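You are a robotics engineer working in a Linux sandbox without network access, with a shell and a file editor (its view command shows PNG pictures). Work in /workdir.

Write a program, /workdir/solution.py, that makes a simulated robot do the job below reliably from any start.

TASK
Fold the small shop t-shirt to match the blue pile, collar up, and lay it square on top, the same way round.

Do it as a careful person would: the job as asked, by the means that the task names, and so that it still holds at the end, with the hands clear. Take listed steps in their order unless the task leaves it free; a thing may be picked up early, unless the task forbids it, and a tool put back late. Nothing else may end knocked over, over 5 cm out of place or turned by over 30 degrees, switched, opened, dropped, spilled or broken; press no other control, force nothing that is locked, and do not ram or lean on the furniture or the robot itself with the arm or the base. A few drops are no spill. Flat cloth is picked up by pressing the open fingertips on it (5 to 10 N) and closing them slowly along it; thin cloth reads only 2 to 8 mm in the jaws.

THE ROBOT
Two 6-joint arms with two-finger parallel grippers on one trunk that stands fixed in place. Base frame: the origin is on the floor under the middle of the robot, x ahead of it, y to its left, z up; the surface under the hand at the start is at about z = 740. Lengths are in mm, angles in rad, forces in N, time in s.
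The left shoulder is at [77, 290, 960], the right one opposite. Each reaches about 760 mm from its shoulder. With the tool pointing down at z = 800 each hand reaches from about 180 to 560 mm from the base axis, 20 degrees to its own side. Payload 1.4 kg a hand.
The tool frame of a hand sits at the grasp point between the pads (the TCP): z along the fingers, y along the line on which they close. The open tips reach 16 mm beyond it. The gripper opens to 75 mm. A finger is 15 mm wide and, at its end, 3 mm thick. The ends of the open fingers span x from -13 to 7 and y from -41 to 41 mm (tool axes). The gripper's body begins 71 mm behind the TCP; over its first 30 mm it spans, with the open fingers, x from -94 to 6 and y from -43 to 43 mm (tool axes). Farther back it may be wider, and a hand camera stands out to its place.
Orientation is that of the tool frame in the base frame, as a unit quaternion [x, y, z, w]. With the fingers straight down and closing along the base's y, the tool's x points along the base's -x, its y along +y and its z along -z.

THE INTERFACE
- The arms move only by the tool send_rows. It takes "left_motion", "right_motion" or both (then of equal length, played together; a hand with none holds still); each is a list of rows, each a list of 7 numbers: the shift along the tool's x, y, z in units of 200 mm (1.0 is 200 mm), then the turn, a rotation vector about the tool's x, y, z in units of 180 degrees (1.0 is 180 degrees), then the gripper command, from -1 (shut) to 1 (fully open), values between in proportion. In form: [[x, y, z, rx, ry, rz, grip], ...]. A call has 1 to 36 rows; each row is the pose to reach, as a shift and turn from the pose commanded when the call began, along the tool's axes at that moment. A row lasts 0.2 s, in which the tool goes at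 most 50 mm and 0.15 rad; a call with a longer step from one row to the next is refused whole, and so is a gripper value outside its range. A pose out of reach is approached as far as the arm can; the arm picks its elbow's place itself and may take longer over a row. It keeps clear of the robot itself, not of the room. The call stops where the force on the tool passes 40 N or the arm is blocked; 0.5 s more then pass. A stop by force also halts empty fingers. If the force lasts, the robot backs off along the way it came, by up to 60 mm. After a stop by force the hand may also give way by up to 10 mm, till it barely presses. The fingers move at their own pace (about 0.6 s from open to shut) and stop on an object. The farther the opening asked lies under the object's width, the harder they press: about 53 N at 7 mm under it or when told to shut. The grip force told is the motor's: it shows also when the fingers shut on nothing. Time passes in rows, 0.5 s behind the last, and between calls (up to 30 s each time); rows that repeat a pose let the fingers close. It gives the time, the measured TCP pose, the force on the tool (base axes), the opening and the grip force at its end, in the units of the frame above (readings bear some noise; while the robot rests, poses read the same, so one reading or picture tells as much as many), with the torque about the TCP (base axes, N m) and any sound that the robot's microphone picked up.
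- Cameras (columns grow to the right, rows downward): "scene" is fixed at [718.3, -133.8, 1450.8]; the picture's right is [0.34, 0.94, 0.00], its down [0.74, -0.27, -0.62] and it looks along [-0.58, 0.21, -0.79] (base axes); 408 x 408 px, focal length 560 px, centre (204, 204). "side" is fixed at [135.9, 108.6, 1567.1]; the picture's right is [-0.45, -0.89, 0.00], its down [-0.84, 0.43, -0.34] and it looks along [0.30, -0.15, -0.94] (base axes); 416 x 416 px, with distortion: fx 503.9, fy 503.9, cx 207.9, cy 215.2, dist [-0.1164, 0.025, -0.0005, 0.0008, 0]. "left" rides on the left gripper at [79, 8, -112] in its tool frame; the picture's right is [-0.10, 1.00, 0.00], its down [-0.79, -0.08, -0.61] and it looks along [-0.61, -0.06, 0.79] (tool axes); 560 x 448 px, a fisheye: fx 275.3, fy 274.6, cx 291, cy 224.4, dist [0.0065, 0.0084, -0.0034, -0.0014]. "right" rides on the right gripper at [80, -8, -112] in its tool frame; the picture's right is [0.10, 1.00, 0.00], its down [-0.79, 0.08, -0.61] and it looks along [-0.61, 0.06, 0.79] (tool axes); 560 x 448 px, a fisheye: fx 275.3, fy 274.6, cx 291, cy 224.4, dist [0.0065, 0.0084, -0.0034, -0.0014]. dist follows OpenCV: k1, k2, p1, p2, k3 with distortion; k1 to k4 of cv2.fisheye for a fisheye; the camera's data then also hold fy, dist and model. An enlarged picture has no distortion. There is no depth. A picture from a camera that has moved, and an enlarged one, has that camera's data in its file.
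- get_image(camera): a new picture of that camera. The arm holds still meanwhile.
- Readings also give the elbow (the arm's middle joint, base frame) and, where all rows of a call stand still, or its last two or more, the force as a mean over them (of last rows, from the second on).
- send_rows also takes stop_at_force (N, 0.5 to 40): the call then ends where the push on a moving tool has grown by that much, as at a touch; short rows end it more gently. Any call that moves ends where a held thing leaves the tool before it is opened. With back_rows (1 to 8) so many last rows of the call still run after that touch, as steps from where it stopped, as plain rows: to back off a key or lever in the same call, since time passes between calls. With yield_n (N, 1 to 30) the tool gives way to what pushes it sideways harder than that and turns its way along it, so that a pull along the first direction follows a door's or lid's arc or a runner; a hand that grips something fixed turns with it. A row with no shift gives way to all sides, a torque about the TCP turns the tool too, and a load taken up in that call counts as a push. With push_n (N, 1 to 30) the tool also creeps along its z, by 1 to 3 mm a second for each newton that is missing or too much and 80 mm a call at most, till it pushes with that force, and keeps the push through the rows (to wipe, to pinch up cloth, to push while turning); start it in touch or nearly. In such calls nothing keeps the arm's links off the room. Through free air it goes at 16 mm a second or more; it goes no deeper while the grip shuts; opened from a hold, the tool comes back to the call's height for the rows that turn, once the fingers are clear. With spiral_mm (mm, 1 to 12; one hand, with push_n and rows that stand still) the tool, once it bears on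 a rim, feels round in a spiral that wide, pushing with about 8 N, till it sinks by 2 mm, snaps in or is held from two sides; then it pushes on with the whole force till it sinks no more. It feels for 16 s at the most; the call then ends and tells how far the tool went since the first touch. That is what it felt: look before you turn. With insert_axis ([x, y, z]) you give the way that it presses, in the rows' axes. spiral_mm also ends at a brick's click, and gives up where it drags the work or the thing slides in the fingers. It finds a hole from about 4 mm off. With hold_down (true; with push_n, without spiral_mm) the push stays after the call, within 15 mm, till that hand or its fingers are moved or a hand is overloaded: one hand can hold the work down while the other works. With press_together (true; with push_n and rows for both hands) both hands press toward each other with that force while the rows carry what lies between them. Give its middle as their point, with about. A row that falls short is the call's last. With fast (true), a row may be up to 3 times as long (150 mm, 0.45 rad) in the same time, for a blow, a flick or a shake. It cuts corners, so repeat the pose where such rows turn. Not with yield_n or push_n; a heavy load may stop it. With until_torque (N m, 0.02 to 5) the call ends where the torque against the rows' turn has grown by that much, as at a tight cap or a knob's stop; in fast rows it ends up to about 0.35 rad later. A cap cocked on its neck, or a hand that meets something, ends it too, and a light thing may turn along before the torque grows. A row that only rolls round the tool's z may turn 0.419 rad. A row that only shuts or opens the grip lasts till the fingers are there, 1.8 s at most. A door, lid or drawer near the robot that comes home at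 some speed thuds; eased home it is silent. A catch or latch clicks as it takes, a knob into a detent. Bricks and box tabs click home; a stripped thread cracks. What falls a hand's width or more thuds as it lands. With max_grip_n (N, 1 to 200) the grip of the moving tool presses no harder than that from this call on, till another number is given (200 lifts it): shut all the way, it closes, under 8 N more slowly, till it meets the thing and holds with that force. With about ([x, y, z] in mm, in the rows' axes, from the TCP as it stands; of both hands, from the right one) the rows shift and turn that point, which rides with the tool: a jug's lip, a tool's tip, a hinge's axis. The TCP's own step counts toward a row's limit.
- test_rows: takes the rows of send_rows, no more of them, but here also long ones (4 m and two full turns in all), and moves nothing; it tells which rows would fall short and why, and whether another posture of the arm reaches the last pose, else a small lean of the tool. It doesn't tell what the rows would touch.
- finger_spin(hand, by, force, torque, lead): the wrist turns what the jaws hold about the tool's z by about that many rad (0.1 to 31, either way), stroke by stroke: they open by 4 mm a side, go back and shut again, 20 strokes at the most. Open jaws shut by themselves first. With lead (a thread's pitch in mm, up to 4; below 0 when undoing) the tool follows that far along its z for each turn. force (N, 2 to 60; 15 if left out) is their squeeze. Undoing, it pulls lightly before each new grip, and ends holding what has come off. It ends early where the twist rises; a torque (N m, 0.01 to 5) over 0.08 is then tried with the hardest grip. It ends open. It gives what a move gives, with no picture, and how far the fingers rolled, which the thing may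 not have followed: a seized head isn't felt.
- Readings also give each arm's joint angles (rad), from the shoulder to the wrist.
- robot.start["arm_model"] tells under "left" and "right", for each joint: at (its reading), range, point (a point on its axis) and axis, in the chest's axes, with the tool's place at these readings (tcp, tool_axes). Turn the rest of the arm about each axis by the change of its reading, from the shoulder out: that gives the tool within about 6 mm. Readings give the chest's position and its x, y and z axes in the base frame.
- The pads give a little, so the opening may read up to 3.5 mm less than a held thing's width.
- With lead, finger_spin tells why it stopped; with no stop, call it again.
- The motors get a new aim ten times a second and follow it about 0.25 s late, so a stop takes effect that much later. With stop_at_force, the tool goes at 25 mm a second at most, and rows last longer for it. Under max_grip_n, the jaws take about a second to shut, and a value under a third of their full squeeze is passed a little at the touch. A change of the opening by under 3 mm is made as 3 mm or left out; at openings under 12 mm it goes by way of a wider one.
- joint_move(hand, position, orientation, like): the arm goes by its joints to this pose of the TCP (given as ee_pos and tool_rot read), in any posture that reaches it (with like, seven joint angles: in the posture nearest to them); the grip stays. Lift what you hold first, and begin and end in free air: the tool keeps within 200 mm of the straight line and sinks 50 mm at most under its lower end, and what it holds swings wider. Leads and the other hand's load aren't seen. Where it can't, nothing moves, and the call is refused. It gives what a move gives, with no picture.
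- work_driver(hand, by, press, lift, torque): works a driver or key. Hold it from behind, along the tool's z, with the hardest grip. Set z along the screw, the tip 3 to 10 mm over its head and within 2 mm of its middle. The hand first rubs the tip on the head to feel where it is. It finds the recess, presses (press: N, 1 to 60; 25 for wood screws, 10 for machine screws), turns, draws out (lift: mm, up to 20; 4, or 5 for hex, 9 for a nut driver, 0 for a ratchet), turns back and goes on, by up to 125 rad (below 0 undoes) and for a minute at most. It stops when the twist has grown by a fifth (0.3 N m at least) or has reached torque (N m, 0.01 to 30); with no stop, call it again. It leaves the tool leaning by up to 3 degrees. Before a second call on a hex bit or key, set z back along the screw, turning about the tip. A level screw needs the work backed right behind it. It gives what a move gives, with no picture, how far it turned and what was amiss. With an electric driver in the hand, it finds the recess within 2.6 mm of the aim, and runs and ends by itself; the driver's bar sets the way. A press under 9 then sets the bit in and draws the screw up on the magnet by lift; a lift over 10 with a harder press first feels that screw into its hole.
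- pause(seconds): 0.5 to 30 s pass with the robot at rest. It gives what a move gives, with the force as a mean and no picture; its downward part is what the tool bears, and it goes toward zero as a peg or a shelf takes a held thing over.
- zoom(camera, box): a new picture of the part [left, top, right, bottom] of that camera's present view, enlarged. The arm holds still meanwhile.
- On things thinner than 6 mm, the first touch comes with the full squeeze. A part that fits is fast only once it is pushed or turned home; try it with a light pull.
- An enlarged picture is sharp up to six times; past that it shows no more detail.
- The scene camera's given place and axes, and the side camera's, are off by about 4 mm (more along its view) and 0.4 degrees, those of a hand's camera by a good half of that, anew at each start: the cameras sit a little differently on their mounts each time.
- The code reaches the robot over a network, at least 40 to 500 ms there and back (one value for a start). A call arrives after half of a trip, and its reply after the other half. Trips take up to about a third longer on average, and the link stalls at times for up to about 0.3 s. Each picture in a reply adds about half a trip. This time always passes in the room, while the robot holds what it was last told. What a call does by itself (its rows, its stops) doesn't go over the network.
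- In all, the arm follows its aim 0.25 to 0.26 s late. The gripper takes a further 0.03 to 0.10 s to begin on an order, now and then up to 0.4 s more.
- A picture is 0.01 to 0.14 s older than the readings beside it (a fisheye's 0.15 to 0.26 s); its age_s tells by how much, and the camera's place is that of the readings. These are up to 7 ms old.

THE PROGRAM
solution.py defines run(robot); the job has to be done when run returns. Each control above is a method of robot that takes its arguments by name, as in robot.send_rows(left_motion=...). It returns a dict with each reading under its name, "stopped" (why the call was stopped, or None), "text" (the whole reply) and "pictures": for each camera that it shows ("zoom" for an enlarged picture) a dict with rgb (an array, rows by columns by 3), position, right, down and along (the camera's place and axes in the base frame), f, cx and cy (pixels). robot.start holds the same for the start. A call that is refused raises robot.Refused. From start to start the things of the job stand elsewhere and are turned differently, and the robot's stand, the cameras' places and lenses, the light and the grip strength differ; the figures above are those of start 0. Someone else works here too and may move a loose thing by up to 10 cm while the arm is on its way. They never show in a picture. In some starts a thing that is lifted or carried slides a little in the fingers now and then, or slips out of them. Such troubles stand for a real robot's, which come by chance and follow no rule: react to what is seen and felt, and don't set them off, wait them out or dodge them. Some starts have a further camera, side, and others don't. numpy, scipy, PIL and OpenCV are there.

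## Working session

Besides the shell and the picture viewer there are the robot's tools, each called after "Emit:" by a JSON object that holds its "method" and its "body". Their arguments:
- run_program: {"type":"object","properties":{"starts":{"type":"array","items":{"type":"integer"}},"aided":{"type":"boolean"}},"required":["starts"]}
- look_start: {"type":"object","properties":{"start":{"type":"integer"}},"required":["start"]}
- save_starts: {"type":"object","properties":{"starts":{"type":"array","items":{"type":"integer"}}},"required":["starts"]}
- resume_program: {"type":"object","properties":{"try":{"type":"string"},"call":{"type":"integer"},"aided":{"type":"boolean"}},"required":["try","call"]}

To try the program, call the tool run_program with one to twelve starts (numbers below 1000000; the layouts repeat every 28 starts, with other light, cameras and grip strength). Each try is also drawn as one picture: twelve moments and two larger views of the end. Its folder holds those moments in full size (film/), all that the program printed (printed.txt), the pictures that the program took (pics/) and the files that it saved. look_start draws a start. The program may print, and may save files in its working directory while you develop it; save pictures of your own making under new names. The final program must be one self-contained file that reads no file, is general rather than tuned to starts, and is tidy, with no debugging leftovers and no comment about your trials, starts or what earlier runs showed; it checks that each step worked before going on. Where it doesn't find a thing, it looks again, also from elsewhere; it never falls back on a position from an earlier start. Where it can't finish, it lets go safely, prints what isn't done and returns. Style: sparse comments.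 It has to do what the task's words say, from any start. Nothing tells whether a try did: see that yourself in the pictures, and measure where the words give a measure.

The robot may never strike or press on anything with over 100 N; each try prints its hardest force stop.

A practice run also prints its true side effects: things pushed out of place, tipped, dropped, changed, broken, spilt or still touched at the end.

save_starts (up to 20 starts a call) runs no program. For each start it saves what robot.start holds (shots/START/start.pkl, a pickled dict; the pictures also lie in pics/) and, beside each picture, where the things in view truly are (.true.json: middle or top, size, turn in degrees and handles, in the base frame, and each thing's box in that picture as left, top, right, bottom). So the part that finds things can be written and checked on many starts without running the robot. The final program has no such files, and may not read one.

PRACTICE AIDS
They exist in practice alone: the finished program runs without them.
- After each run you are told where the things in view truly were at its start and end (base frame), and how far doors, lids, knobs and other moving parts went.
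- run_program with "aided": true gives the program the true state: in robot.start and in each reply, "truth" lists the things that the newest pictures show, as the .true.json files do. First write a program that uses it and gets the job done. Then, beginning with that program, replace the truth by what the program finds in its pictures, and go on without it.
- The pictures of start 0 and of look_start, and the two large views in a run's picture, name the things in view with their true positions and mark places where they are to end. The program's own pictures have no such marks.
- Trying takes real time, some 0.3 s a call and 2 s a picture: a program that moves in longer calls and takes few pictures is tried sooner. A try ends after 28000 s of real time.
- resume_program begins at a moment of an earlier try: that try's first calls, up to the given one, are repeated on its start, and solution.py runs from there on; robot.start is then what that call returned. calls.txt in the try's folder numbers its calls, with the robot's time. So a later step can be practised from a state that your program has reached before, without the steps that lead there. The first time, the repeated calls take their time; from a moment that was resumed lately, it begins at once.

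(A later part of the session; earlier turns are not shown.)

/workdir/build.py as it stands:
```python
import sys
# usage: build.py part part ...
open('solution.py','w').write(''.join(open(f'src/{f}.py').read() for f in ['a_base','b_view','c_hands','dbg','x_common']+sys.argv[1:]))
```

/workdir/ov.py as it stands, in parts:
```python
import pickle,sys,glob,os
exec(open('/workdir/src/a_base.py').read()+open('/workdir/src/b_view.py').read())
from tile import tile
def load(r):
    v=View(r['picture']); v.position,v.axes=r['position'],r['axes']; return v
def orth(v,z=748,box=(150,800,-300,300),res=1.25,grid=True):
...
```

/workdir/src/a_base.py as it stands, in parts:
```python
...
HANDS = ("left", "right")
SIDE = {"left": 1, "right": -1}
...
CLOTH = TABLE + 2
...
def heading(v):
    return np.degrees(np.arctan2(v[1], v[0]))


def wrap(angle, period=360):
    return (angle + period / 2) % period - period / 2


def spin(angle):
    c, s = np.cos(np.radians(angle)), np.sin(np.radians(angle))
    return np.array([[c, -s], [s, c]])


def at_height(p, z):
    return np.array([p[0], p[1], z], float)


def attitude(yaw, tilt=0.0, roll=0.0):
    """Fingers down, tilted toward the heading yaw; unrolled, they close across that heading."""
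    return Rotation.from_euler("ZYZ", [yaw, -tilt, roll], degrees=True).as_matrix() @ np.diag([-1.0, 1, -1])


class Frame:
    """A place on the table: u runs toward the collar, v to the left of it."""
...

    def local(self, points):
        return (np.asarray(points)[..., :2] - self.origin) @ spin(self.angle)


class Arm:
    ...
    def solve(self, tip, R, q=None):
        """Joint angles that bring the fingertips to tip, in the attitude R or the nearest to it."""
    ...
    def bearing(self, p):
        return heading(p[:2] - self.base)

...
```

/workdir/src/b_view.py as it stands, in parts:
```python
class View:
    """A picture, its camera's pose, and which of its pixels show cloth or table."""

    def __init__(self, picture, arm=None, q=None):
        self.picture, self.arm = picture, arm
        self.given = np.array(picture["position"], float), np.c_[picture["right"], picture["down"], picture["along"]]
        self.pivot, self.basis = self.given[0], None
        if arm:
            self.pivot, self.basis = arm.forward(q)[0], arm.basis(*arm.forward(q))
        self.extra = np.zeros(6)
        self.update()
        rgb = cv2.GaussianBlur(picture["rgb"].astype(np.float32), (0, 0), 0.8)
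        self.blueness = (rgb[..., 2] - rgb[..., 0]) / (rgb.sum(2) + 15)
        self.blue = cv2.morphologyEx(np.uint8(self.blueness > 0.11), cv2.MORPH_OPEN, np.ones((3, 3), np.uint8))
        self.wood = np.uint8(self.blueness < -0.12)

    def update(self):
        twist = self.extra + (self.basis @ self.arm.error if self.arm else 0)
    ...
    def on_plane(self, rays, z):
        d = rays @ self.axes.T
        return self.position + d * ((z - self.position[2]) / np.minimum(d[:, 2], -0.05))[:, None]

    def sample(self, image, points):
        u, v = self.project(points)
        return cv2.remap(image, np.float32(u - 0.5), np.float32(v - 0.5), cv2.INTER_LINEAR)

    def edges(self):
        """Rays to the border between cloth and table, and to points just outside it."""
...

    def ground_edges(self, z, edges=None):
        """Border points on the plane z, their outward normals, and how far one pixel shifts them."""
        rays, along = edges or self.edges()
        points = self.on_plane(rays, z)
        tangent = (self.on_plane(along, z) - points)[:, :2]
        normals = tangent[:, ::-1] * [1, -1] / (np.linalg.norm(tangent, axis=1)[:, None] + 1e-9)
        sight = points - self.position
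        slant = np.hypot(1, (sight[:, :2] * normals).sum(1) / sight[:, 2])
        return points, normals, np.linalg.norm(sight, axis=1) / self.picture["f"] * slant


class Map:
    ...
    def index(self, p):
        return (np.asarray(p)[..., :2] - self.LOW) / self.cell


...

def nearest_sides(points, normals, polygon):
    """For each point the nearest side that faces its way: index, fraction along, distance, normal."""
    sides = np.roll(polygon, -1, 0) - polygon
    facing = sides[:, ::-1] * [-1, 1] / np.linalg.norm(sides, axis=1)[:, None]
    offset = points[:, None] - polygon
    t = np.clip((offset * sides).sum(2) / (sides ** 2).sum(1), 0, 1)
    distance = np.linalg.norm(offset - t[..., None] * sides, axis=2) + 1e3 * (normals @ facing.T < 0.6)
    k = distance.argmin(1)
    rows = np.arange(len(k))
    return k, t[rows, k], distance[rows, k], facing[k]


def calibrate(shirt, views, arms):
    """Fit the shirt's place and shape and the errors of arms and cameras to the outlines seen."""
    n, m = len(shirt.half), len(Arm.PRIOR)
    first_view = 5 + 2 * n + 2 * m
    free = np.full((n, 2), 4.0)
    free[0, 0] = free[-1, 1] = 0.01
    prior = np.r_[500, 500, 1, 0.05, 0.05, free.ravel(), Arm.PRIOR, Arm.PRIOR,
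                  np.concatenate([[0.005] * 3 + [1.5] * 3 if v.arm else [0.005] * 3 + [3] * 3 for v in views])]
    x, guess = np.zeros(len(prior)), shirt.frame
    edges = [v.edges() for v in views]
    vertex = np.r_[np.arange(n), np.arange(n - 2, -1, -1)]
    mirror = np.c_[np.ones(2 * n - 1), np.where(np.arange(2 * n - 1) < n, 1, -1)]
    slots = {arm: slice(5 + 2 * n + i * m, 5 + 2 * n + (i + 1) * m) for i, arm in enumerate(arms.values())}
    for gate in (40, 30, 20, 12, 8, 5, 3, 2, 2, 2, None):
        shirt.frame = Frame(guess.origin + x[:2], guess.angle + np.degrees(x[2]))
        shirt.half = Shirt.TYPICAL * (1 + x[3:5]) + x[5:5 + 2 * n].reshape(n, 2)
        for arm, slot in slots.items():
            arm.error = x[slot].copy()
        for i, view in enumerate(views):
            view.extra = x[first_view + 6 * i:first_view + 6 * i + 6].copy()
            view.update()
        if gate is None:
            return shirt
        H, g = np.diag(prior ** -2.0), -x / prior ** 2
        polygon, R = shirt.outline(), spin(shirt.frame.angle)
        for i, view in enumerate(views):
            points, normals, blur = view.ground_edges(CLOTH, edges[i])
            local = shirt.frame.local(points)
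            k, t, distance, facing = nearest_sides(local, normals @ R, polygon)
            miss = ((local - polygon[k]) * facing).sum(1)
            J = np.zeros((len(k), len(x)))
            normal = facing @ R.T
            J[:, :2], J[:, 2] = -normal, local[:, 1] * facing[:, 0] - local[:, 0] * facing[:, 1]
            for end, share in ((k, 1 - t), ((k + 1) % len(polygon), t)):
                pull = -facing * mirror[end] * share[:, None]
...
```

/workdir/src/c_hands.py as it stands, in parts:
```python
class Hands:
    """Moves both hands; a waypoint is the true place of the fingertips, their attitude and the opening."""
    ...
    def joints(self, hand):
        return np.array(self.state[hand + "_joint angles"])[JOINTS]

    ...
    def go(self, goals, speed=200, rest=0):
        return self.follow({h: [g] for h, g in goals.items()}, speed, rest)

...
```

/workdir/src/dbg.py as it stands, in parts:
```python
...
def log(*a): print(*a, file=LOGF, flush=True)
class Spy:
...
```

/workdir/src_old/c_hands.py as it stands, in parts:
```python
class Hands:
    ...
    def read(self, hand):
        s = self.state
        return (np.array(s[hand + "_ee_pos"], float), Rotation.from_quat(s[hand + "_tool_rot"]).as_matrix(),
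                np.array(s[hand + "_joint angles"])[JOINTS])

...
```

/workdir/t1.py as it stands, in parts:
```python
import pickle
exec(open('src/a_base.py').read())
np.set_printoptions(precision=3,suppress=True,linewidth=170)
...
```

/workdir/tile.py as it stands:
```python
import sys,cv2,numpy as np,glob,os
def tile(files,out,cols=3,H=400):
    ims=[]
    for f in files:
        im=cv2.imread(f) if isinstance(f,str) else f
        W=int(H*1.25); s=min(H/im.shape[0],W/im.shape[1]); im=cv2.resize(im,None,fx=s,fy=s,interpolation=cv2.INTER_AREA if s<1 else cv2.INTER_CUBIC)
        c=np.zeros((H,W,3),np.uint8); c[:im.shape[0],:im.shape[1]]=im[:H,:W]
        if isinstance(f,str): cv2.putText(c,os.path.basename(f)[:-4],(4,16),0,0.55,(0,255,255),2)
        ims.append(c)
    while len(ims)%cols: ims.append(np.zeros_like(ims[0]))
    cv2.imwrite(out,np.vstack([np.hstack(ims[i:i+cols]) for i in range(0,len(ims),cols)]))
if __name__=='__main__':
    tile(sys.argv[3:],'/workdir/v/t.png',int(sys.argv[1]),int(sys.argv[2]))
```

View /workdir/v/a.png

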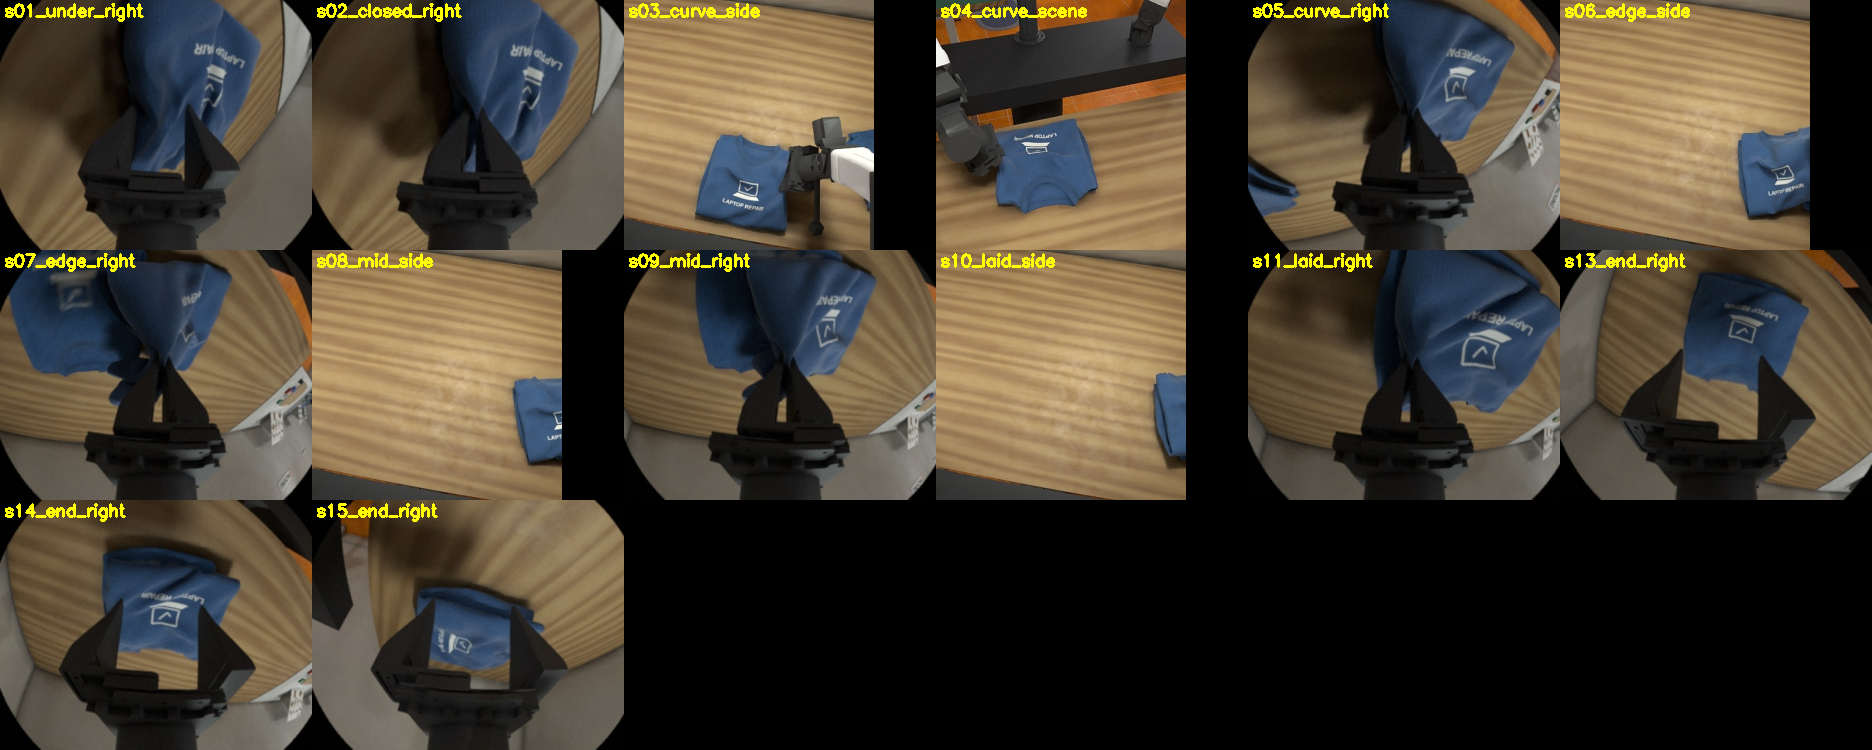

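View /workdir/v/t.png

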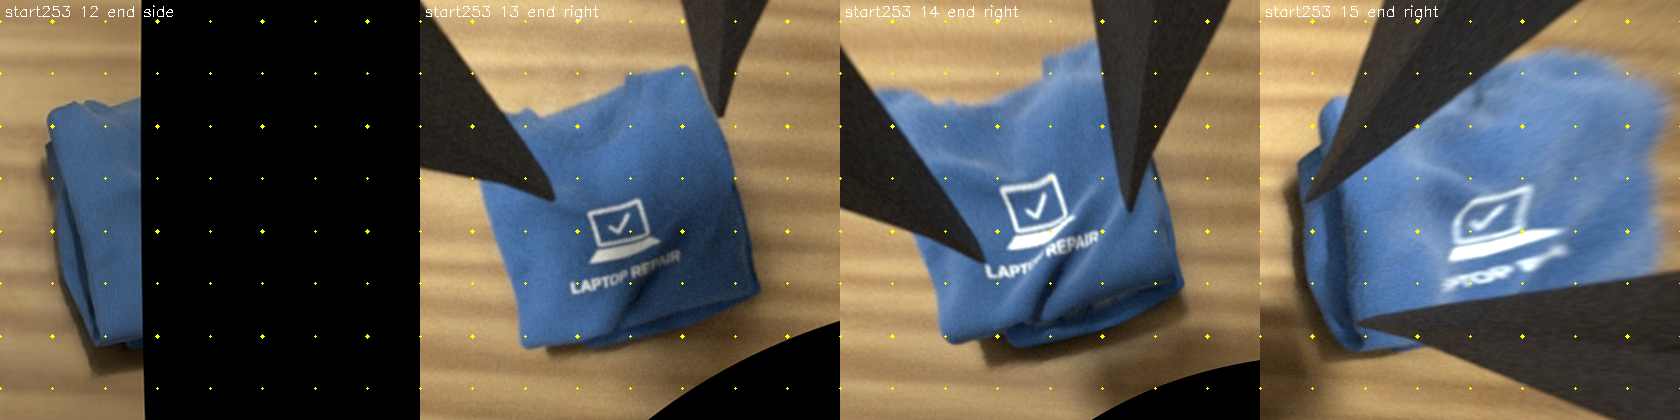

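```bash
cd /workdir; cp -r src src_v1; python3 - <<'E'
s=open('src/b_view.py').read()
a=s.index("    def ground_edges"); b=s.index("def nearest_sides")
s=s[:a]+'''    def ground_edges(self, z):
        """Border points on the plane z, their outward normals, the slope of the sight along these, and a pixel's size."""
        rays, along = self.border
        points = self.on_plane(rays, z)
        tangent = (self.on_plane(along, z) - points)[:, :2]
        normals = tangent[:, ::-1] * [1, -1] / (np.linalg.norm(tangent, axis=1)[:, None] + 1e-9)
        sight = points - self.position
        slope = -(sight[:, :2] * normals).sum(1) / sight[:, 2]
        return points, normals, slope, np.linalg.norm(sight, axis=1) / self.picture["f"] * np.hypot(1, slope)


class Map:
    """The plane z from above, as the votes of several views: above 0 cloth, below 0 table."""

    LOW, HIGH = np.array([60.0, -900.0]), np.array([960.0, 900.0])

    def __init__(self, views, z, cell, ignore=None):
        self.cell = cell
        x, y = np.meshgrid(*[np.arange(a, b, cell) for a, b in zip(self.LOW, self.HIGH)], indexing="ij")
        self.points = np.dstack([x, y, np.full(x.shape, z)])
        self.votes, total = np.zeros(x.shape), np.zeros(x.shape)
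        for view in views:
            sight = self.points - view.position
            weight = sight[..., 2] ** 2 / (sight ** 2).sum(2) ** 2 * view.picture["f"] ** 2
            vote = view.sample(np.float32(view.blue) - view.wood, self.points)
            self.votes += weight * vote
            total += weight * np.abs(vote)
        self.votes /= total + 1e-3
        if ignore is not None:
            self.votes[self.inside(ignore)] = 0

    def inside(self, polygon):
        return filled((polygon - self.LOW) / self.cell, self.votes.shape) > 0

    def search(self, polygon, angles):
        """The frame in which the polygon matches the cloth best, and how well, from -1 to 1."""
        middle = (polygon.min(0) + polygon.max(0)) / 2
        half = int((np.linalg.norm(polygon - middle, axis=1).max() + 40) / self.cell)
        best = None, -1
        for angle in angles:
            shape = filled((polygon - middle) @ spin(angle).T / self.cell + half, (2 * half + 1,) * 2)
            kernel = np.float32(2 * shape) - cv2.dilate(shape, np.ones((int(40 / self.cell) * 2 + 1,) * 2, np.uint8))
            score = cv2.filter2D(self.votes, -1, kernel / np.abs(kernel).sum(), borderType=cv2.BORDER_CONSTANT)
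            i = np.unravel_index(score.argmax(), score.shape)
            if score[i] > best[1]:
                best = Frame(Frame(self.points[i], angle)(*-middle), angle), score[i]
        return best


class Edges:
    """The border of cloth in several views, taken as a roll of this radius that lies at height z."""

    def __init__(self, views, z=CLOTH, radius=0.0, least_slope=-2.5):
        points, normals, slope, blur = (np.concatenate(part) for part in zip(*(v.ground_edges(z + radius) for v in views)))
        keep = (slope > least_slope) & (slope < 2.5) & (blur < 8)
        self.points = (points[:, :2] - normals * (radius * (np.hypot(1, slope) - 1))[:, None])[keep]
        self.normals, self.blur = normals[keep], np.hypot(blur, radius * slope)[keep]

    def fit(self, shape, frame, spread, size=(), size_spread=(), gates=(14, 10, 7, 5, 3, 3)):
        """Refine the frame and the size parameters of the polygon shape(*size)."""
        def polygon(x):
            return Frame(x[:2], x[2]).place(shape(*x[3:]))
        start, prior = np.r_[frame.origin, frame.angle, size], np.r_[spread, spread, spread / 2, size_spread]
        x = start
        for gate in gates:
            k, t, distance, facing = nearest_sides(self.points, self.normals, polygon(x))
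            scale = np.hypot(gate, self.blur)
            weight = (distance < 4 * scale) / (1 + (distance / scale) ** 2) / (5 * scale) ** 2
            misses = np.array([((self.points - p[k] - t[:, None] * (np.roll(p, -1, 0) - p)[k]) * facing).sum(1)
                               for p in map(polygon, np.vstack([x, x + 0.1 * np.eye(len(x))]))])
            J = (misses[1:] - misses[0]) / 0.1
            x = x - np.linalg.solve(J * weight @ J.T + np.diag(prior ** -2.0), J * weight @ misses[0] + (x - start) / prior ** 2)
        return Frame(x[:2], x[2]), x[3:]

    def reach(self, frame, span, near, far):
        """How far along u the border that faces that way lies, between near and far, for v within span."""
        u, v = frame.local(self.points).T
        keep = (self.normals @ spin(frame.angle)[:, 0] > 0.5) & (u > near) & (u < far) & (v > min(span)) & (v < max(span))
        if keep.sum() < 5:
            return None
        order = np.argsort(u[keep])
        weight = np.cumsum(self.blur[keep][order] ** -2.0)
        return u[keep][order][np.searchsorted(weight, weight[-1] / 2)]


class Shirt:
    """The outline of the flat shirt, from the hem's corner round to the middle of the neck."""

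    TYPICAL = np.array([(0, 182), (294, 183), (279, 219), (383, 283), (452, 168), (490, 70), (503, 56), (490, 35), (485, 0)], float)

    def __init__(self, frame):
        self.frame, self.half = frame, self.TYPICAL.copy()

    def outline(self):
        return joined(self.half, self.half)


def joined(left, right):
    return np.vstack([left, right[-2::-1] * [1, -1]])


def rectangle(length, width):
    return np.array([(-1, 1), (1, 1), (1, -1), (-1, -1)]) * [length / 2, width / 2]


def filled(polygon, shape):
    return cv2.fillPoly(np.zeros(shape, np.uint8), [np.int32(polygon[:, ::-1].round())], 1)


'''+s[b:]
s=s.replace("        self.wood = np.uint8(self.blueness < -0.12)\n","        self.wood = np.uint8(self.blueness < -0.12)\n        self.border = self.edges()\n")
s=s.replace("    edges = [v.edges() for v in views]\n","").replace("points, normals, blur = view.ground_edges(CLOTH, edges[i])","points, normals, _, blur = view.ground_edges(CLOTH)")
s=s.replace("def __init__(self, picture, arm=None, q=None):","def __init__(self, picture, arm=None, q=None, extra=np.zeros(6)):").replace("        self.extra = np.zeros(6)\n","        self.extra = extra\n")
open('src/b_view.py','w').write(s)
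s=open('src/a_base.py').read()
s=s.replace('''    def local(self, points):''','''    def place(self, points):
        return self.origin + points @ spin(self.angle).T

    def local(self, points):''')
s=s.replace('''def at_height(p, z):''','''def toward(angle):
    return np.append(spin(angle)[:, 0], 0)


def at_height(p, z):''')
open('src/a_base.py','w').write(s)
E
cat > src/e18.py <<'E'

def lookout(H, hand, centre, side=None, height=950):
    arm = H.arms[hand]
    p = at_height(centre, 0) + 150 * toward(90 * SIDE[hand] if side is None else side)
    p = at_height(arm.base, height) + toward(arm.bearing(p)) * np.clip(arm.distance(p), 260, 440)
    yaw = arm.bearing(p) + np.clip(wrap(heading(centre[:2] - p[:2]) - arm.bearing(p)), -105, 105)
    return p, attitude(yaw), 75
def run(robot):
    H = Hands(Spy(robot))
    views = [View(H.state["pictures"][h], H.arms[h], H.joints(h)) for h in HANDS]
    fixed = [c for c in H.state["pictures"] if c not in HANDS]; tags = ["start"] * 2
    for k, (p, yaw, tilt, roll) in enumerate((((480, 150, 900), -20, 15, 20), ((400, 300, 950), 90, 0, 0), ((420, 250, 955), -5, 10, -70), ((300, 400, 930), 20, 0, -60))):
        H.go({h: (np.array(p) * [1, SIDE[h], 1], attitude(yaw * SIDE[h], tilt, roll * SIDE[h]), 20) for h in HANDS}, 240, rest=1)
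        views += [H.view(h) for h in HANDS]; tags += [f"p{k}"] * 2
    views += [H.view(c) for c in fixed]; tags += fixed
    QS = []
    frame, score = Map(views, CLOTH, 10).search(Shirt(None).outline(), range(-180, 180, 5)); log(frame.origin, frame.angle, score)
    shirt = calibrate(Shirt(frame), views, H.arms); S = shirt.frame
    P, score = Map(views, 775, 8, S.place(shirt.outline())).search(rectangle(244, 215), range(-90, 90, 6)); log("pile", P.origin, P.angle, score)
    H.go({h: lookout(H, h, S(270, 0)) for h in HANDS}, 240, rest=1); views += [H.view(h) for h in HANDS]; tags += ["look"] * 2
    for side in (-90, 110, 180):
        H.go({"right": lookout(H, "right", P(0, 0), side, 930), "left": ((320, 430, 930), attitude(-40))}, 240, rest=1); views.append(H.view("right")); tags.append(f"pile{side}")
    pickle.dump(dict(views=[dict(tag=t, picture=v.picture, position=v.position, axes=v.axes) for t, v in zip(tags, views)], truth=H.robot.truth, truth0=robot.start["truth"], S=(S.origin, S.angle), half=shirt.half, P=(P.origin, P.angle)), open("data.pkl", "wb"))
E
python3 build.py e18; python3 dry.py 253 2>&1 | tail -20
```

```text
[248.5 -20. ] 0.0 0.8177475942755671
pile [ 412. -444.] 24.0 0.8339234376772716
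  strain 4.9 [470.6 141.5 950. ] q [ 25.4  44.5  47.6  84.6  89.1 -52. ]

Traceback (most recent call last):
  File "/workdir/dry.py", line 37, in <module>
    try: G['run'](R())
         ~~~~~~~~^^^^^
  File "/workdir/solution.py", line 657, in run
    pickle.dump(dict(views=[dict(tag=t, picture=v.picture, position=v.position, axes=v.axes) for t, v in zip(tags, views)], truth=H.robot.truth, truth0=robot.start["truth"], S=(S.origin, S.angle), half=shirt.half, P=(P.origin, P.angle)), open("data.pkl", "wb"))
                                                                                                                                                        ~~~~~~~~~~~^^^^^^^^^
KeyError: 'truth'
```

Emit:
{"method": "run_program", "body": {"starts": [336,337,338,339,340,341,342,343,344,345,346,347], "aided": true}}

```text
start 336: the program ran to its end; ended at 36 s after 23 calls; force stops 0; side effects: none; picture: runs/032_start336/film.png
truly, at the start (base frame, mm): small shop t-shirt middle [484.0, 31.0, 742.0], its own corners (two of the hem, then the upper outer ends) [[255.0, -188.0, 742.0], [200.0, 172.0, 743.0], [568.0, 322.0, 743.0], [651.0, -221.0, 743.0]], the middle of its top edge [705.0, 65.0, 742.0], 100% lying open; folded blue t-shirt middle [320.0, -361.0, 771.0], turned -67.0 degrees; folded blue t-shirt middle [327.0, -352.0, 750.0], turned -69.0 degrees
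truly, at the end (base frame, mm): small shop t-shirt middle [484.0, 31.0, 742.0], its own corners (two of the hem, then the upper outer ends) [[255.0, -188.0, 742.0], [200.0, 172.0, 743.0], [568.0, 322.0, 743.0], [651.0, -221.0, 743.0]], the middle of its top edge [705.0, 65.0, 742.0], 100% lying open; folded blue t-shirt middle [320.0, -361.0, 771.0], turned -67.0 degrees; folded blue t-shirt middle [327.0, -352.0, 750.0], turned -69.0 degrees

start 337: the program ran to its end; ended at 39 s after 23 calls; force stops 0; side effects: none; picture: runs/032_start337/film.png
truly, at the start (base frame, mm): small shop t-shirt middle [505.0, -23.0, 742.0], its own corners (two of the hem, then the upper outer ends) [[236.0, -192.0, 742.0], [255.0, 172.0, 743.0], [646.0, 244.0, 743.0], [617.0, -304.0, 743.0]], the middle of its top edge [729.0, -35.0, 742.0], 100% lying open; folded blue t-shirt middle [424.0, -450.0, 771.0], turned -70.0 degrees; folded blue t-shirt middle [433.0, -438.0, 750.0], turned -73.0 degrees
truly, at the end (base frame, mm): small shop t-shirt middle [505.0, -23.0, 742.0], its own corners (two of the hem, then the upper outer ends) [[236.0, -192.0, 742.0], [255.0, 172.0, 743.0], [646.0, 244.0, 743.0], [617.0, -304.0, 743.0]], the middle of its top edge [729.0, -35.0, 742.0], 100% lying open; folded blue t-shirt middle [424.0, -450.0, 771.0], turned -70.0 degrees; folded blue t-shirt middle [433.0, -438.0, 750.0], turned -73.0 degrees

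start 338: the program ran to its end; ended at 44 s after 23 calls; force stops 0; side effects: none; picture: runs/032_start338/film.png
truly, at the start (base frame, mm): small shop t-shirt middle [491.0, 87.0, 742.0], its own corners (two of the hem, then the upper outer ends) [[321.0, -181.0, 742.0], [182.0, 156.0, 743.0], [503.0, 389.0, 743.0], [714.0, -118.0, 743.0]], the middle of its top edge [698.0, 172.0, 742.0], 100% lying open; folded blue t-shirt middle [336.0, -332.0, 771.0], turned -64.0 degrees; folded blue t-shirt middle [343.0, -324.0, 750.0], turned -67.0 degrees
truly, at the end (base frame, mm): small shop t-shirt middle [491.0, 87.0, 742.0], its own corners (two of the hem, then the upper outer ends) [[321.0, -181.0, 742.0], [182.0, 156.0, 743.0], [503.0, 389.0, 743.0], [714.0, -118.0, 743.0]], the middle of its top edge [698.0, 172.0, 742.0], 100% lying open; folded blue t-shirt middle [336.0, -332.0, 771.0], turned -64.0 degrees; folded blue t-shirt middle [343.0, -324.0, 750.0], turned -67.0 degrees

start 339: the program ran to its end; ended at 33 s after 23 calls; force stops 0; side effects: none; picture: runs/032_start339/film.png
truly, at the start (base frame, mm): small shop t-shirt middle [555.0, 155.0, 742.0], its own corners (two of the hem, then the upper outer ends) [[289.0, -19.0, 742.0], [301.0, 346.0, 743.0], [691.0, 425.0, 743.0], [673.0, -124.0, 743.0]], the middle of its top edge [779.0, 148.0, 742.0], 100% lying open; folded blue t-shirt middle [462.0, -398.0, 771.0], turned -114.0 degrees
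truly, at the end (base frame, mm): small shop t-shirt middle [555.0, 155.0, 742.0], its own corners (two of the hem, then the upper outer ends) [[289.0, -19.0, 742.0], [301.0, 346.0, 743.0], [691.0, 425.0, 743.0], [673.0, -124.0, 743.0]], the middle of its top edge [779.0, 148.0, 742.0], 100% lying open; folded blue t-shirt middle [462.0, -398.0, 771.0], turned -114.0 degrees; folded blue t-shirt middle [472.0, -394.0, 750.0], turned -117.0 degrees

start 340: the program ran to its end; ended at 32 s after 23 calls; force stops 0; side effects: none; picture: runs/032_start340/film.png
truly, at the start (base frame, mm): small shop t-shirt middle [535.0, -62.0, 742.0], its own corners (two of the hem, then the upper outer ends) [[272.0, -239.0, 742.0], [279.0, 125.0, 743.0], [667.0, 210.0, 743.0], [657.0, -339.0, 743.0]], the middle of its top edge [759.0, -66.0, 742.0], 100% lying open
truly, at the end (base frame, mm): small shop t-shirt middle [535.0, -62.0, 742.0], its own corners (two of the hem, then the upper outer ends) [[272.0, -239.0, 742.0], [279.0, 125.0, 743.0], [667.0, 210.0, 743.0], [657.0, -339.0, 743.0]], the middle of its top edge [759.0, -66.0, 742.0], 100% lying open; folded blue t-shirt middle [470.0, -550.0, 771.0], turned -103.0 degrees; folded blue t-shirt middle [479.0, -552.0, 750.0], turned -106.0 degrees; red pack middle [463.0, 770.0, 751.0], turned 0.0 degrees

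start 341: the program ran to its end; ended at 33 s after 23 calls; force stops 0; side effects: none; picture: runs/032_start341/film.png
truly, at the start (base frame, mm): small shop t-shirt middle [461.0, 80.0, 742.0], its own corners (two of the hem, then the upper outer ends) [[216.0, -123.0, 742.0], [188.0, 241.0, 743.0], [566.0, 363.0, 743.0], [609.0, -184.0, 743.0]], the middle of its top edge [684.0, 97.0, 742.0], 100% lying open; folded blue t-shirt middle [370.0, -360.0, 771.0], turned -81.0 degrees; folded blue t-shirt middle [382.0, -348.0, 750.0], turned -84.0 degrees
truly, at the end (base frame, mm): small shop t-shirt middle [461.0, 80.0, 742.0], its own corners (two of the hem, then the upper outer ends) [[216.0, -123.0, 742.0], [188.0, 241.0, 743.0], [566.0, 363.0, 743.0], [609.0, -184.0, 743.0]], the middle of its top edge [684.0, 97.0, 742.0], 100% lying open; folded blue t-shirt middle [370.0, -360.0, 771.0], turned -81.0 degrees; folded blue t-shirt middle [382.0, -348.0, 750.0], turned -84.0 degrees

start 342: the program ran to its end; ended at 36 s after 23 calls; force stops 0; side effects: none; picture: runs/032_start342/film.png
truly, at the start (base frame, mm): small shop t-shirt middle [479.0, -37.0, 742.0], its own corners (two of the hem, then the upper outer ends) [[249.0, -255.0, 742.0], [195.0, 106.0, 743.0], [564.0, 253.0, 743.0], [645.0, -290.0, 743.0]], the middle of its top edge [700.0, -4.0, 742.0], 100% lying open; folded blue t-shirt middle [378.0, -466.0, 771.0], turned -93.0 degrees; folded blue t-shirt middle [387.0, -465.0, 750.0], turned -96.0 degrees
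truly, at the end (base frame, mm): small shop t-shirt middle [479.0, -37.0, 742.0], its own corners (two of the hem, then the upper outer ends) [[249.0, -255.0, 742.0], [195.0, 106.0, 743.0], [564.0, 253.0, 743.0], [645.0, -290.0, 743.0]], the middle of its top edge [700.0, -4.0, 742.0], 100% lying open; folded blue t-shirt middle [378.0, -466.0, 771.0], turned -93.0 degrees; folded blue t-shirt middle [387.0, -465.0, 750.0], turned -96.0 degrees; red pack middle [463.0, 720.0, 751.0], turned 0.0 degrees; blue mouse middle [433.0, 815.0, 754.0], turned -90.0 degrees

start 343: the program ran to its end; ended at 33 s after 23 calls; force stops 0; side effects: none; picture: runs/032_start343/film.png
truly, at the start (base frame, mm): small shop t-shirt middle [520.0, 143.0, 742.0], its own corners (two of the hem, then the upper outer ends) [[287.0, -73.0, 742.0], [238.0, 289.0, 743.0], [608.0, 432.0, 743.0], [683.0, -111.0, 743.0]], the middle of its top edge [742.0, 174.0, 742.0], 100% lying open; folded blue t-shirt middle [553.0, -400.0, 771.0], turned -82.0 degrees; folded blue t-shirt middle [565.0, -389.0, 750.0], turned -85.0 degrees
truly, at the end (base frame, mm): small shop t-shirt middle [520.0, 143.0, 742.0], its own corners (two of the hem, then the upper outer ends) [[287.0, -73.0, 742.0], [238.0, 289.0, 743.0], [608.0, 432.0, 743.0], [683.0, -111.0, 743.0]], the middle of its top edge [742.0, 174.0, 742.0], 100% lying open; folded blue t-shirt middle [553.0, -400.0, 771.0], turned -82.0 degrees; folded blue t-shirt middle [565.0, -389.0, 750.0], turned -85.0 degrees

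start 344: the program ran to its end; ended at 36 s after 23 calls; force stops 0; side effects: none; picture: runs/032_start344/film.png
truly, at the start (base frame, mm): small shop t-shirt middle [479.0, -76.0, 742.0], its own corners (two of the hem, then the upper outer ends) [[306.0, -341.0, 742.0], [171.0, -3.0, 743.0], [495.0, 226.0, 743.0], [699.0, -283.0, 743.0]], the middle of its top edge [687.0, 8.0, 742.0], 100% lying open; folded blue t-shirt middle [442.0, -534.0, 771.0], turned -88.0 degrees; folded blue t-shirt middle [451.0, -528.0, 750.0], turned -90.0 degrees
truly, at the end (base frame, mm): small shop t-shirt middle [479.0, -76.0, 742.0], its own corners (two of the hem, then the upper outer ends) [[306.0, -341.0, 742.0], [171.0, -3.0, 743.0], [495.0, 226.0, 743.0], [699.0, -283.0, 743.0]], the middle of its top edge [687.0, 8.0, 742.0], 100% lying open; folded blue t-shirt middle [442.0, -534.0, 771.0], turned -88.0 degrees; folded blue t-shirt middle [451.0, -528.0, 750.0], turned -90.0 degrees

start 345: the program ran to its end; ended at 40 s after 23 calls; force stops 0; side effects: none; picture: runs/032_start345/film.png
truly, at the start (base frame, mm): small shop t-shirt middle [461.0, 68.0, 742.0], its own corners (two of the hem, then the upper outer ends) [[187.0, -91.0, 742.0], [218.0, 272.0, 743.0], [611.0, 331.0, 743.0], [564.0, -216.0, 743.0]], the middle of its top edge [684.0, 49.0, 742.0], 100% lying open; folded blue t-shirt middle [354.0, -467.0, 771.0], turned -93.0 degrees; folded blue t-shirt middle [363.0, -467.0, 750.0], turned -95.0 degrees
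truly, at the end (base frame, mm): small shop t-shirt middle [461.0, 68.0, 742.0], its own corners (two of the hem, then the upper outer ends) [[187.0, -91.0, 742.0], [218.0, 272.0, 743.0], [611.0, 331.0, 743.0], [564.0, -216.0, 743.0]], the middle of its top edge [684.0, 49.0, 742.0], 100% lying open; folded blue t-shirt middle [354.0, -467.0, 771.0], turned -93.0 degrees; folded blue t-shirt middle [363.0, -467.0, 750.0], turned -95.0 degrees; red pack middle [413.0, 820.0, 751.0], turned 0.0 degrees

start 346: the program ran to its end; ended at 35 s after 23 calls; force stops 0; side effects: none; picture: runs/032_start346/film.png
truly, at the start (base frame, mm): small shop t-shirt middle [530.0, 65.0, 742.0], its own corners (two of the hem, then the upper outer ends) [[292.0, -145.0, 742.0], [252.0, 218.0, 743.0], [626.0, 352.0, 743.0], [686.0, -194.0, 743.0]], the middle of its top edge [753.0, 90.0, 742.0], 100% lying open; folded blue t-shirt middle [410.0, -412.0, 771.0], turned -79.0 degrees; folded blue t-shirt middle [421.0, -400.0, 750.0], turned -81.0 degrees
truly, at the end (base frame, mm): small shop t-shirt middle [530.0, 65.0, 742.0], its own corners (two of the hem, then the upper outer ends) [[292.0, -145.0, 742.0], [252.0, 218.0, 743.0], [626.0, 352.0, 743.0], [686.0, -194.0, 743.0]], the middle of its top edge [753.0, 90.0, 742.0], 100% lying open; folded blue t-shirt middle [410.0, -412.0, 771.0], turned -79.0 degrees; folded blue t-shirt middle [421.0, -400.0, 750.0], turned -81.0 degrees

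start 347: the program ran to its end; ended at 41 s after 23 calls; force stops 0; side effects: none; picture: runs/032_start347/film.png
truly, at the start (base frame, mm): small shop t-shirt middle [453.0, 65.0, 742.0], its own corners (two of the hem, then the upper outer ends) [[182.0, -100.0, 742.0], [206.0, 264.0, 743.0], [598.0, 330.0, 743.0], [561.0, -218.0, 743.0]], the middle of its top edge [676.0, 49.0, 742.0], 100% lying open; folded blue t-shirt middle [338.0, -439.0, 771.0], turned -101.0 degrees; folded blue t-shirt middle [348.0, -442.0, 750.0], turned -103.0 degrees
truly, at the end (base frame, mm): small shop t-shirt middle [453.0, 65.0, 742.0], its own corners (two of the hem, then the upper outer ends) [[182.0, -100.0, 742.0], [206.0, 264.0, 743.0], [598.0, 330.0, 743.0], [561.0, -218.0, 743.0]], the middle of its top edge [676.0, 49.0, 742.0], 100% lying open; folded blue t-shirt middle [338.0, -439.0, 771.0], turned -101.0 degrees; folded blue t-shirt middle [348.0, -442.0, 750.0], turned -103.0 degrees
```

```bash
cd /workdir; cat > tp.py <<'E'
import pickle,glob,sys
from ov import *
np.set_printoptions(precision=1,suppress=True,linewidth=200)
ims=[]
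for d in sorted(glob.glob('runs/032_*')):
    D=pickle.load(open(d+'/data.pkl','rb')); V={}
    for r in D['views']: V.setdefault(r['tag'],[]).append(load(r))
    t=[x for x in D['truth']+D['truth0'] if 'folded' in x['name'] and x['centre'][2]>765][0]; T=Frame(t['centre'],t['yaw']+90)
    sh=[x for x in D['truth0'] if 'small' in x['name']][0]; oc=np.array(sh['own_corners']); hem=oc[:2,:2].mean(0)
    P=Frame(*D['P']); s=f"{d[-3:]} shirt {D['S'][0]-hem} {D['S'][1]-heading(np.array(sh['neck'][:2])-hem):.1f} search {T.local(P.origin)} {P.angle-T.angle:.0f}"
    for tags,ls in ((['pile-90','pile110','pile180'],0.3),(['pile-90','pile110','pile180','p1','look'],0.5),(['pile110','pile180'],0.3)):
        E=Edges(sum((V[k] for k in tags),[]),771,5,ls)
        F,sz=E.fit(rectangle,P,30,(244,215),(8,8))
        s+=f" | {T.local(F.origin)} {F.angle-T.angle:.1f} {sz}"
    print(s)
    c=T.origin; box=(c[0]-190,c[0]+190,c[1]-190,c[1]+190)
    for k in ('pile-90','pile110','pile180'):
        im=orth(V[k][0],779,box,380/210,False)
        p=T.place(rectangle(244,215)); cv2.polylines(im,[np.int32((np.c_[box[3]-p[:,1],box[1]-p[:,0]])*210/380)],True,(0,255,0),1); ims.append(im[:210,:210])
cv2.imwrite('v/t.png',np.vstack([np.hstack(ims[i:i+9]) for i in range(0,len(ims),9)]))
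E
python3 tp.py
```

```text
336 shirt [-1.8 -1.4] 0.2 search [5.6 3. ] 1 | [-13.1  -5. ] 1.7 [241.5 203.4] | [-1.7 -1.6] -0.1 [224.  199.4] | [-14.4  -4.4] 2.1 [241.4 203.5]
337 shirt [-4.7  0.2] -0.2 search [-12.    2.2] 4 | [-24.1  -1.9] -4.5 [243.6 205.6] | [-25.5  -1.2] -3.7 [243.5 204.9] | [-22.   4.] -3.7 [243.6 214.7]
338 shirt [0.4 1. ] 0.1 search [7.1 5.4] -2 | [-15.6   2.7] -3.0 [243.2 203.3] | [-13.8   4.6] -2.6 [239.  204.6] | [-14.7   4.3] -4.5 [243.2 205.3]
339 shirt [-1.5  0.9] -0.0 search [-2.6  1. ] 0 | [-17.8  -6. ] 1.3 [239.4 203. ] | [-20.9  -3.1] -2.0 [243.4 201.1] | [-23.6  -0.3] -3.6 [243.3 204. ]
340 shirt [ 1.2 -1.9] -0.0 search [-2.4  1.5] -11 | [-16.8  -2.2] -2.9 [243.5 208.5] | [-16.5  -1.5] -3.1 [243.5 207.8] | [-16.   -1.6] -2.8 [243.5 208.7]
341 shirt [-2.3  0. ] -0.1 search [2.6 3.6] -9 | [-20.6  -0.8] -3.1 [243.2 202.4] | [-6.7  3.1] -2.8 [222.5 203.3] | [-22.6   2.8] -3.5 [243.1 204.4]
342 shirt [-3.4 -0.8] 0.2 search [1.7 6.1] 3 | [-10.5  -3.6] -1.1 [228.2 203.7] | [-19.9  -1.8] -1.3 [243.2 202.9] | [-20.3  -3.2] -0.0 [243.2 204.3]
343 shirt [-4.1 -3.7] -0.1 search [-13.4  -2.2] -8 | [-24.9  -2.7] -3.9 [243.6 205.1] | [-25.8  -2.5] -3.5 [243.6 204.8] | [-23.4   1.4] -4.1 [243.6 211.1]
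344 shirt [-6.7  0.9] 0.1 search [-5.4 18.2] -92 | [-5.6 22.4] -92.5 [243.9 215. ] | [-6.1 21.3] -92.1 [243.9 215.3] | [-6.6 22.5] -92.2 [243.8 214.9]
345 shirt [-6.4  1.5] 0.1 search [-6.4  6.7] 3 | [-16.1   1.5] -0.6 [235.7 202.3] | [-22.7   3. ] -1.9 [243.4 202. ] | [-23.4   5.9] -1.9 [243.4 206. ]
346 shirt [0.  1.2] -0.0 search [ 2.  -0.4] 7 | [-14.7   0.9] -2.8 [243.4 206.3] | [-15.    0.9] -2.2 [243.4 207.1] | [-16.7   4.6] -2.4 [243.3 210.8]
347 shirt [-4.3  1. ] 0.2 search [1.4 3.3] -7 | [-17.6  -3.1] -1.6 [243.3 203.3] | [-18.4  -2. ] -2.3 [243.3 202.4] | [-19.5  -2.3] -2.3 [243.3 203.7]
```

View /workdir/v/t.png

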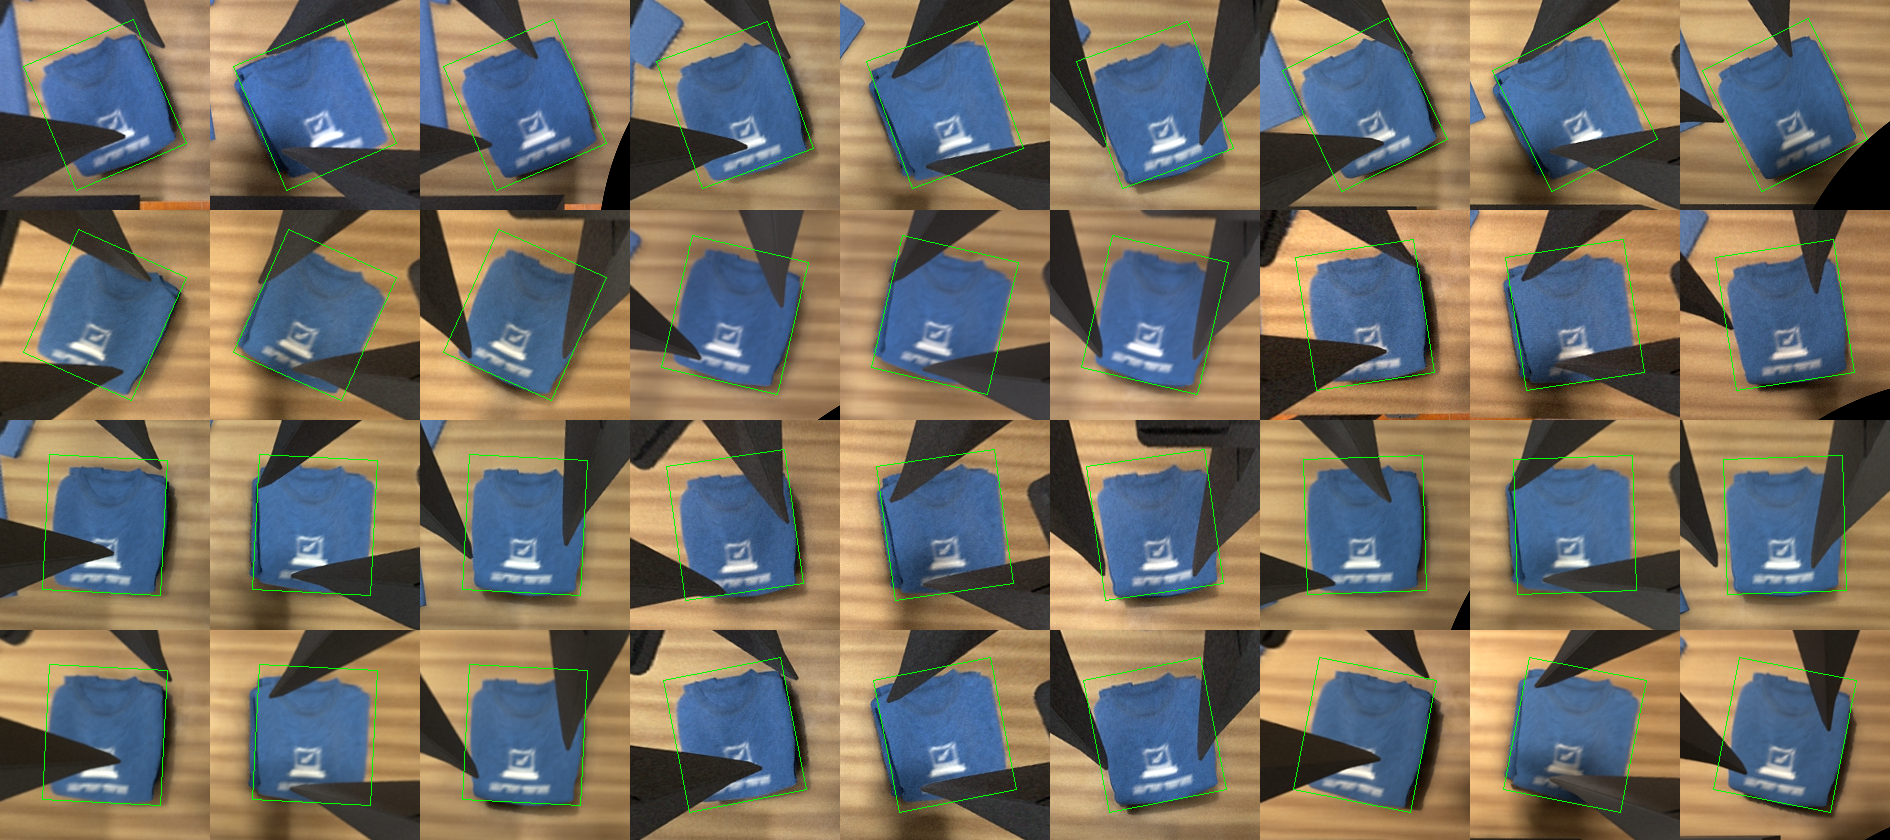

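```bash
cd /workdir; cat > tp2.py <<'E'
import pickle,glob,sys
from ov import *
ims=[]; pts=[]
for d in sorted(glob.glob('runs/032_*')):
    D=pickle.load(open(d+'/data.pkl','rb')); V={}
    for r in D['views']: V.setdefault(r['tag'],[]).append(load(r))
    t=[x for x in D['truth']+D['truth0'] if 'folded' in x['name'] and x['centre'][2]>765][0]; T=Frame(t['centre'],t['yaw']+90)
    E=Edges(sum((V[k] for k in ['pile-90','pile110','pile180']),[]),766,6,0.3); pts.append(T.local(E.points))
    box=(120,920,-800,700); res=3.2
    acc=0;w=0
    X,Y=np.meshgrid(np.arange(box[1],box[0],-res),np.arange(box[3],box[2],-res),indexing='ij'); Pn=np.dstack([X,Y,np.full(X.shape,742.)])
    for v in sum(V.values(),[]):
        im=v.sample(np.float32(v.picture['rgb']),Pn); s=Pn-v.position; ww=(s[...,2]**2/(s**2).sum(2))**4*(im.sum(2)>0)*np.where((v.sample(np.float32(v.blue|v.wood),Pn)>.5),1,.05)
        acc=acc+im*ww[...,None]; w=w+ww
    im=np.uint8(np.clip(acc/(w[...,None]+1e-9),0,255))[:,:,::-1].copy(); cv2.putText(im,d[-3:],(4,16),0,.5,(255,255,255),1)
    for x in range(200,1000,100):
        for y in range(-800,800,100): cv2.circle(im,(int((box[3]-y)/res),int((box[1]-x)/res)),1,(0,255,255) if y else (0,0,255),-1)
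    ims.append(im)
cv2.imwrite('v/t.png',np.vstack([np.hstack(ims[i:i+4]) for i in range(0,len(ims),4)]))
im=np.full((600,600,3),255,np.uint8)
for p in np.vstack(pts):
    if abs(p).max()<149: im[int(300-2*p[0]),int(300-2*p[1])]=0
cv2.rectangle(im,(300-215,300-244),(300+215,300+244),(0,200,0),1)
cv2.imwrite('v/a.png',im)
E
python3 tp2.py
```

```text
(no output)
```

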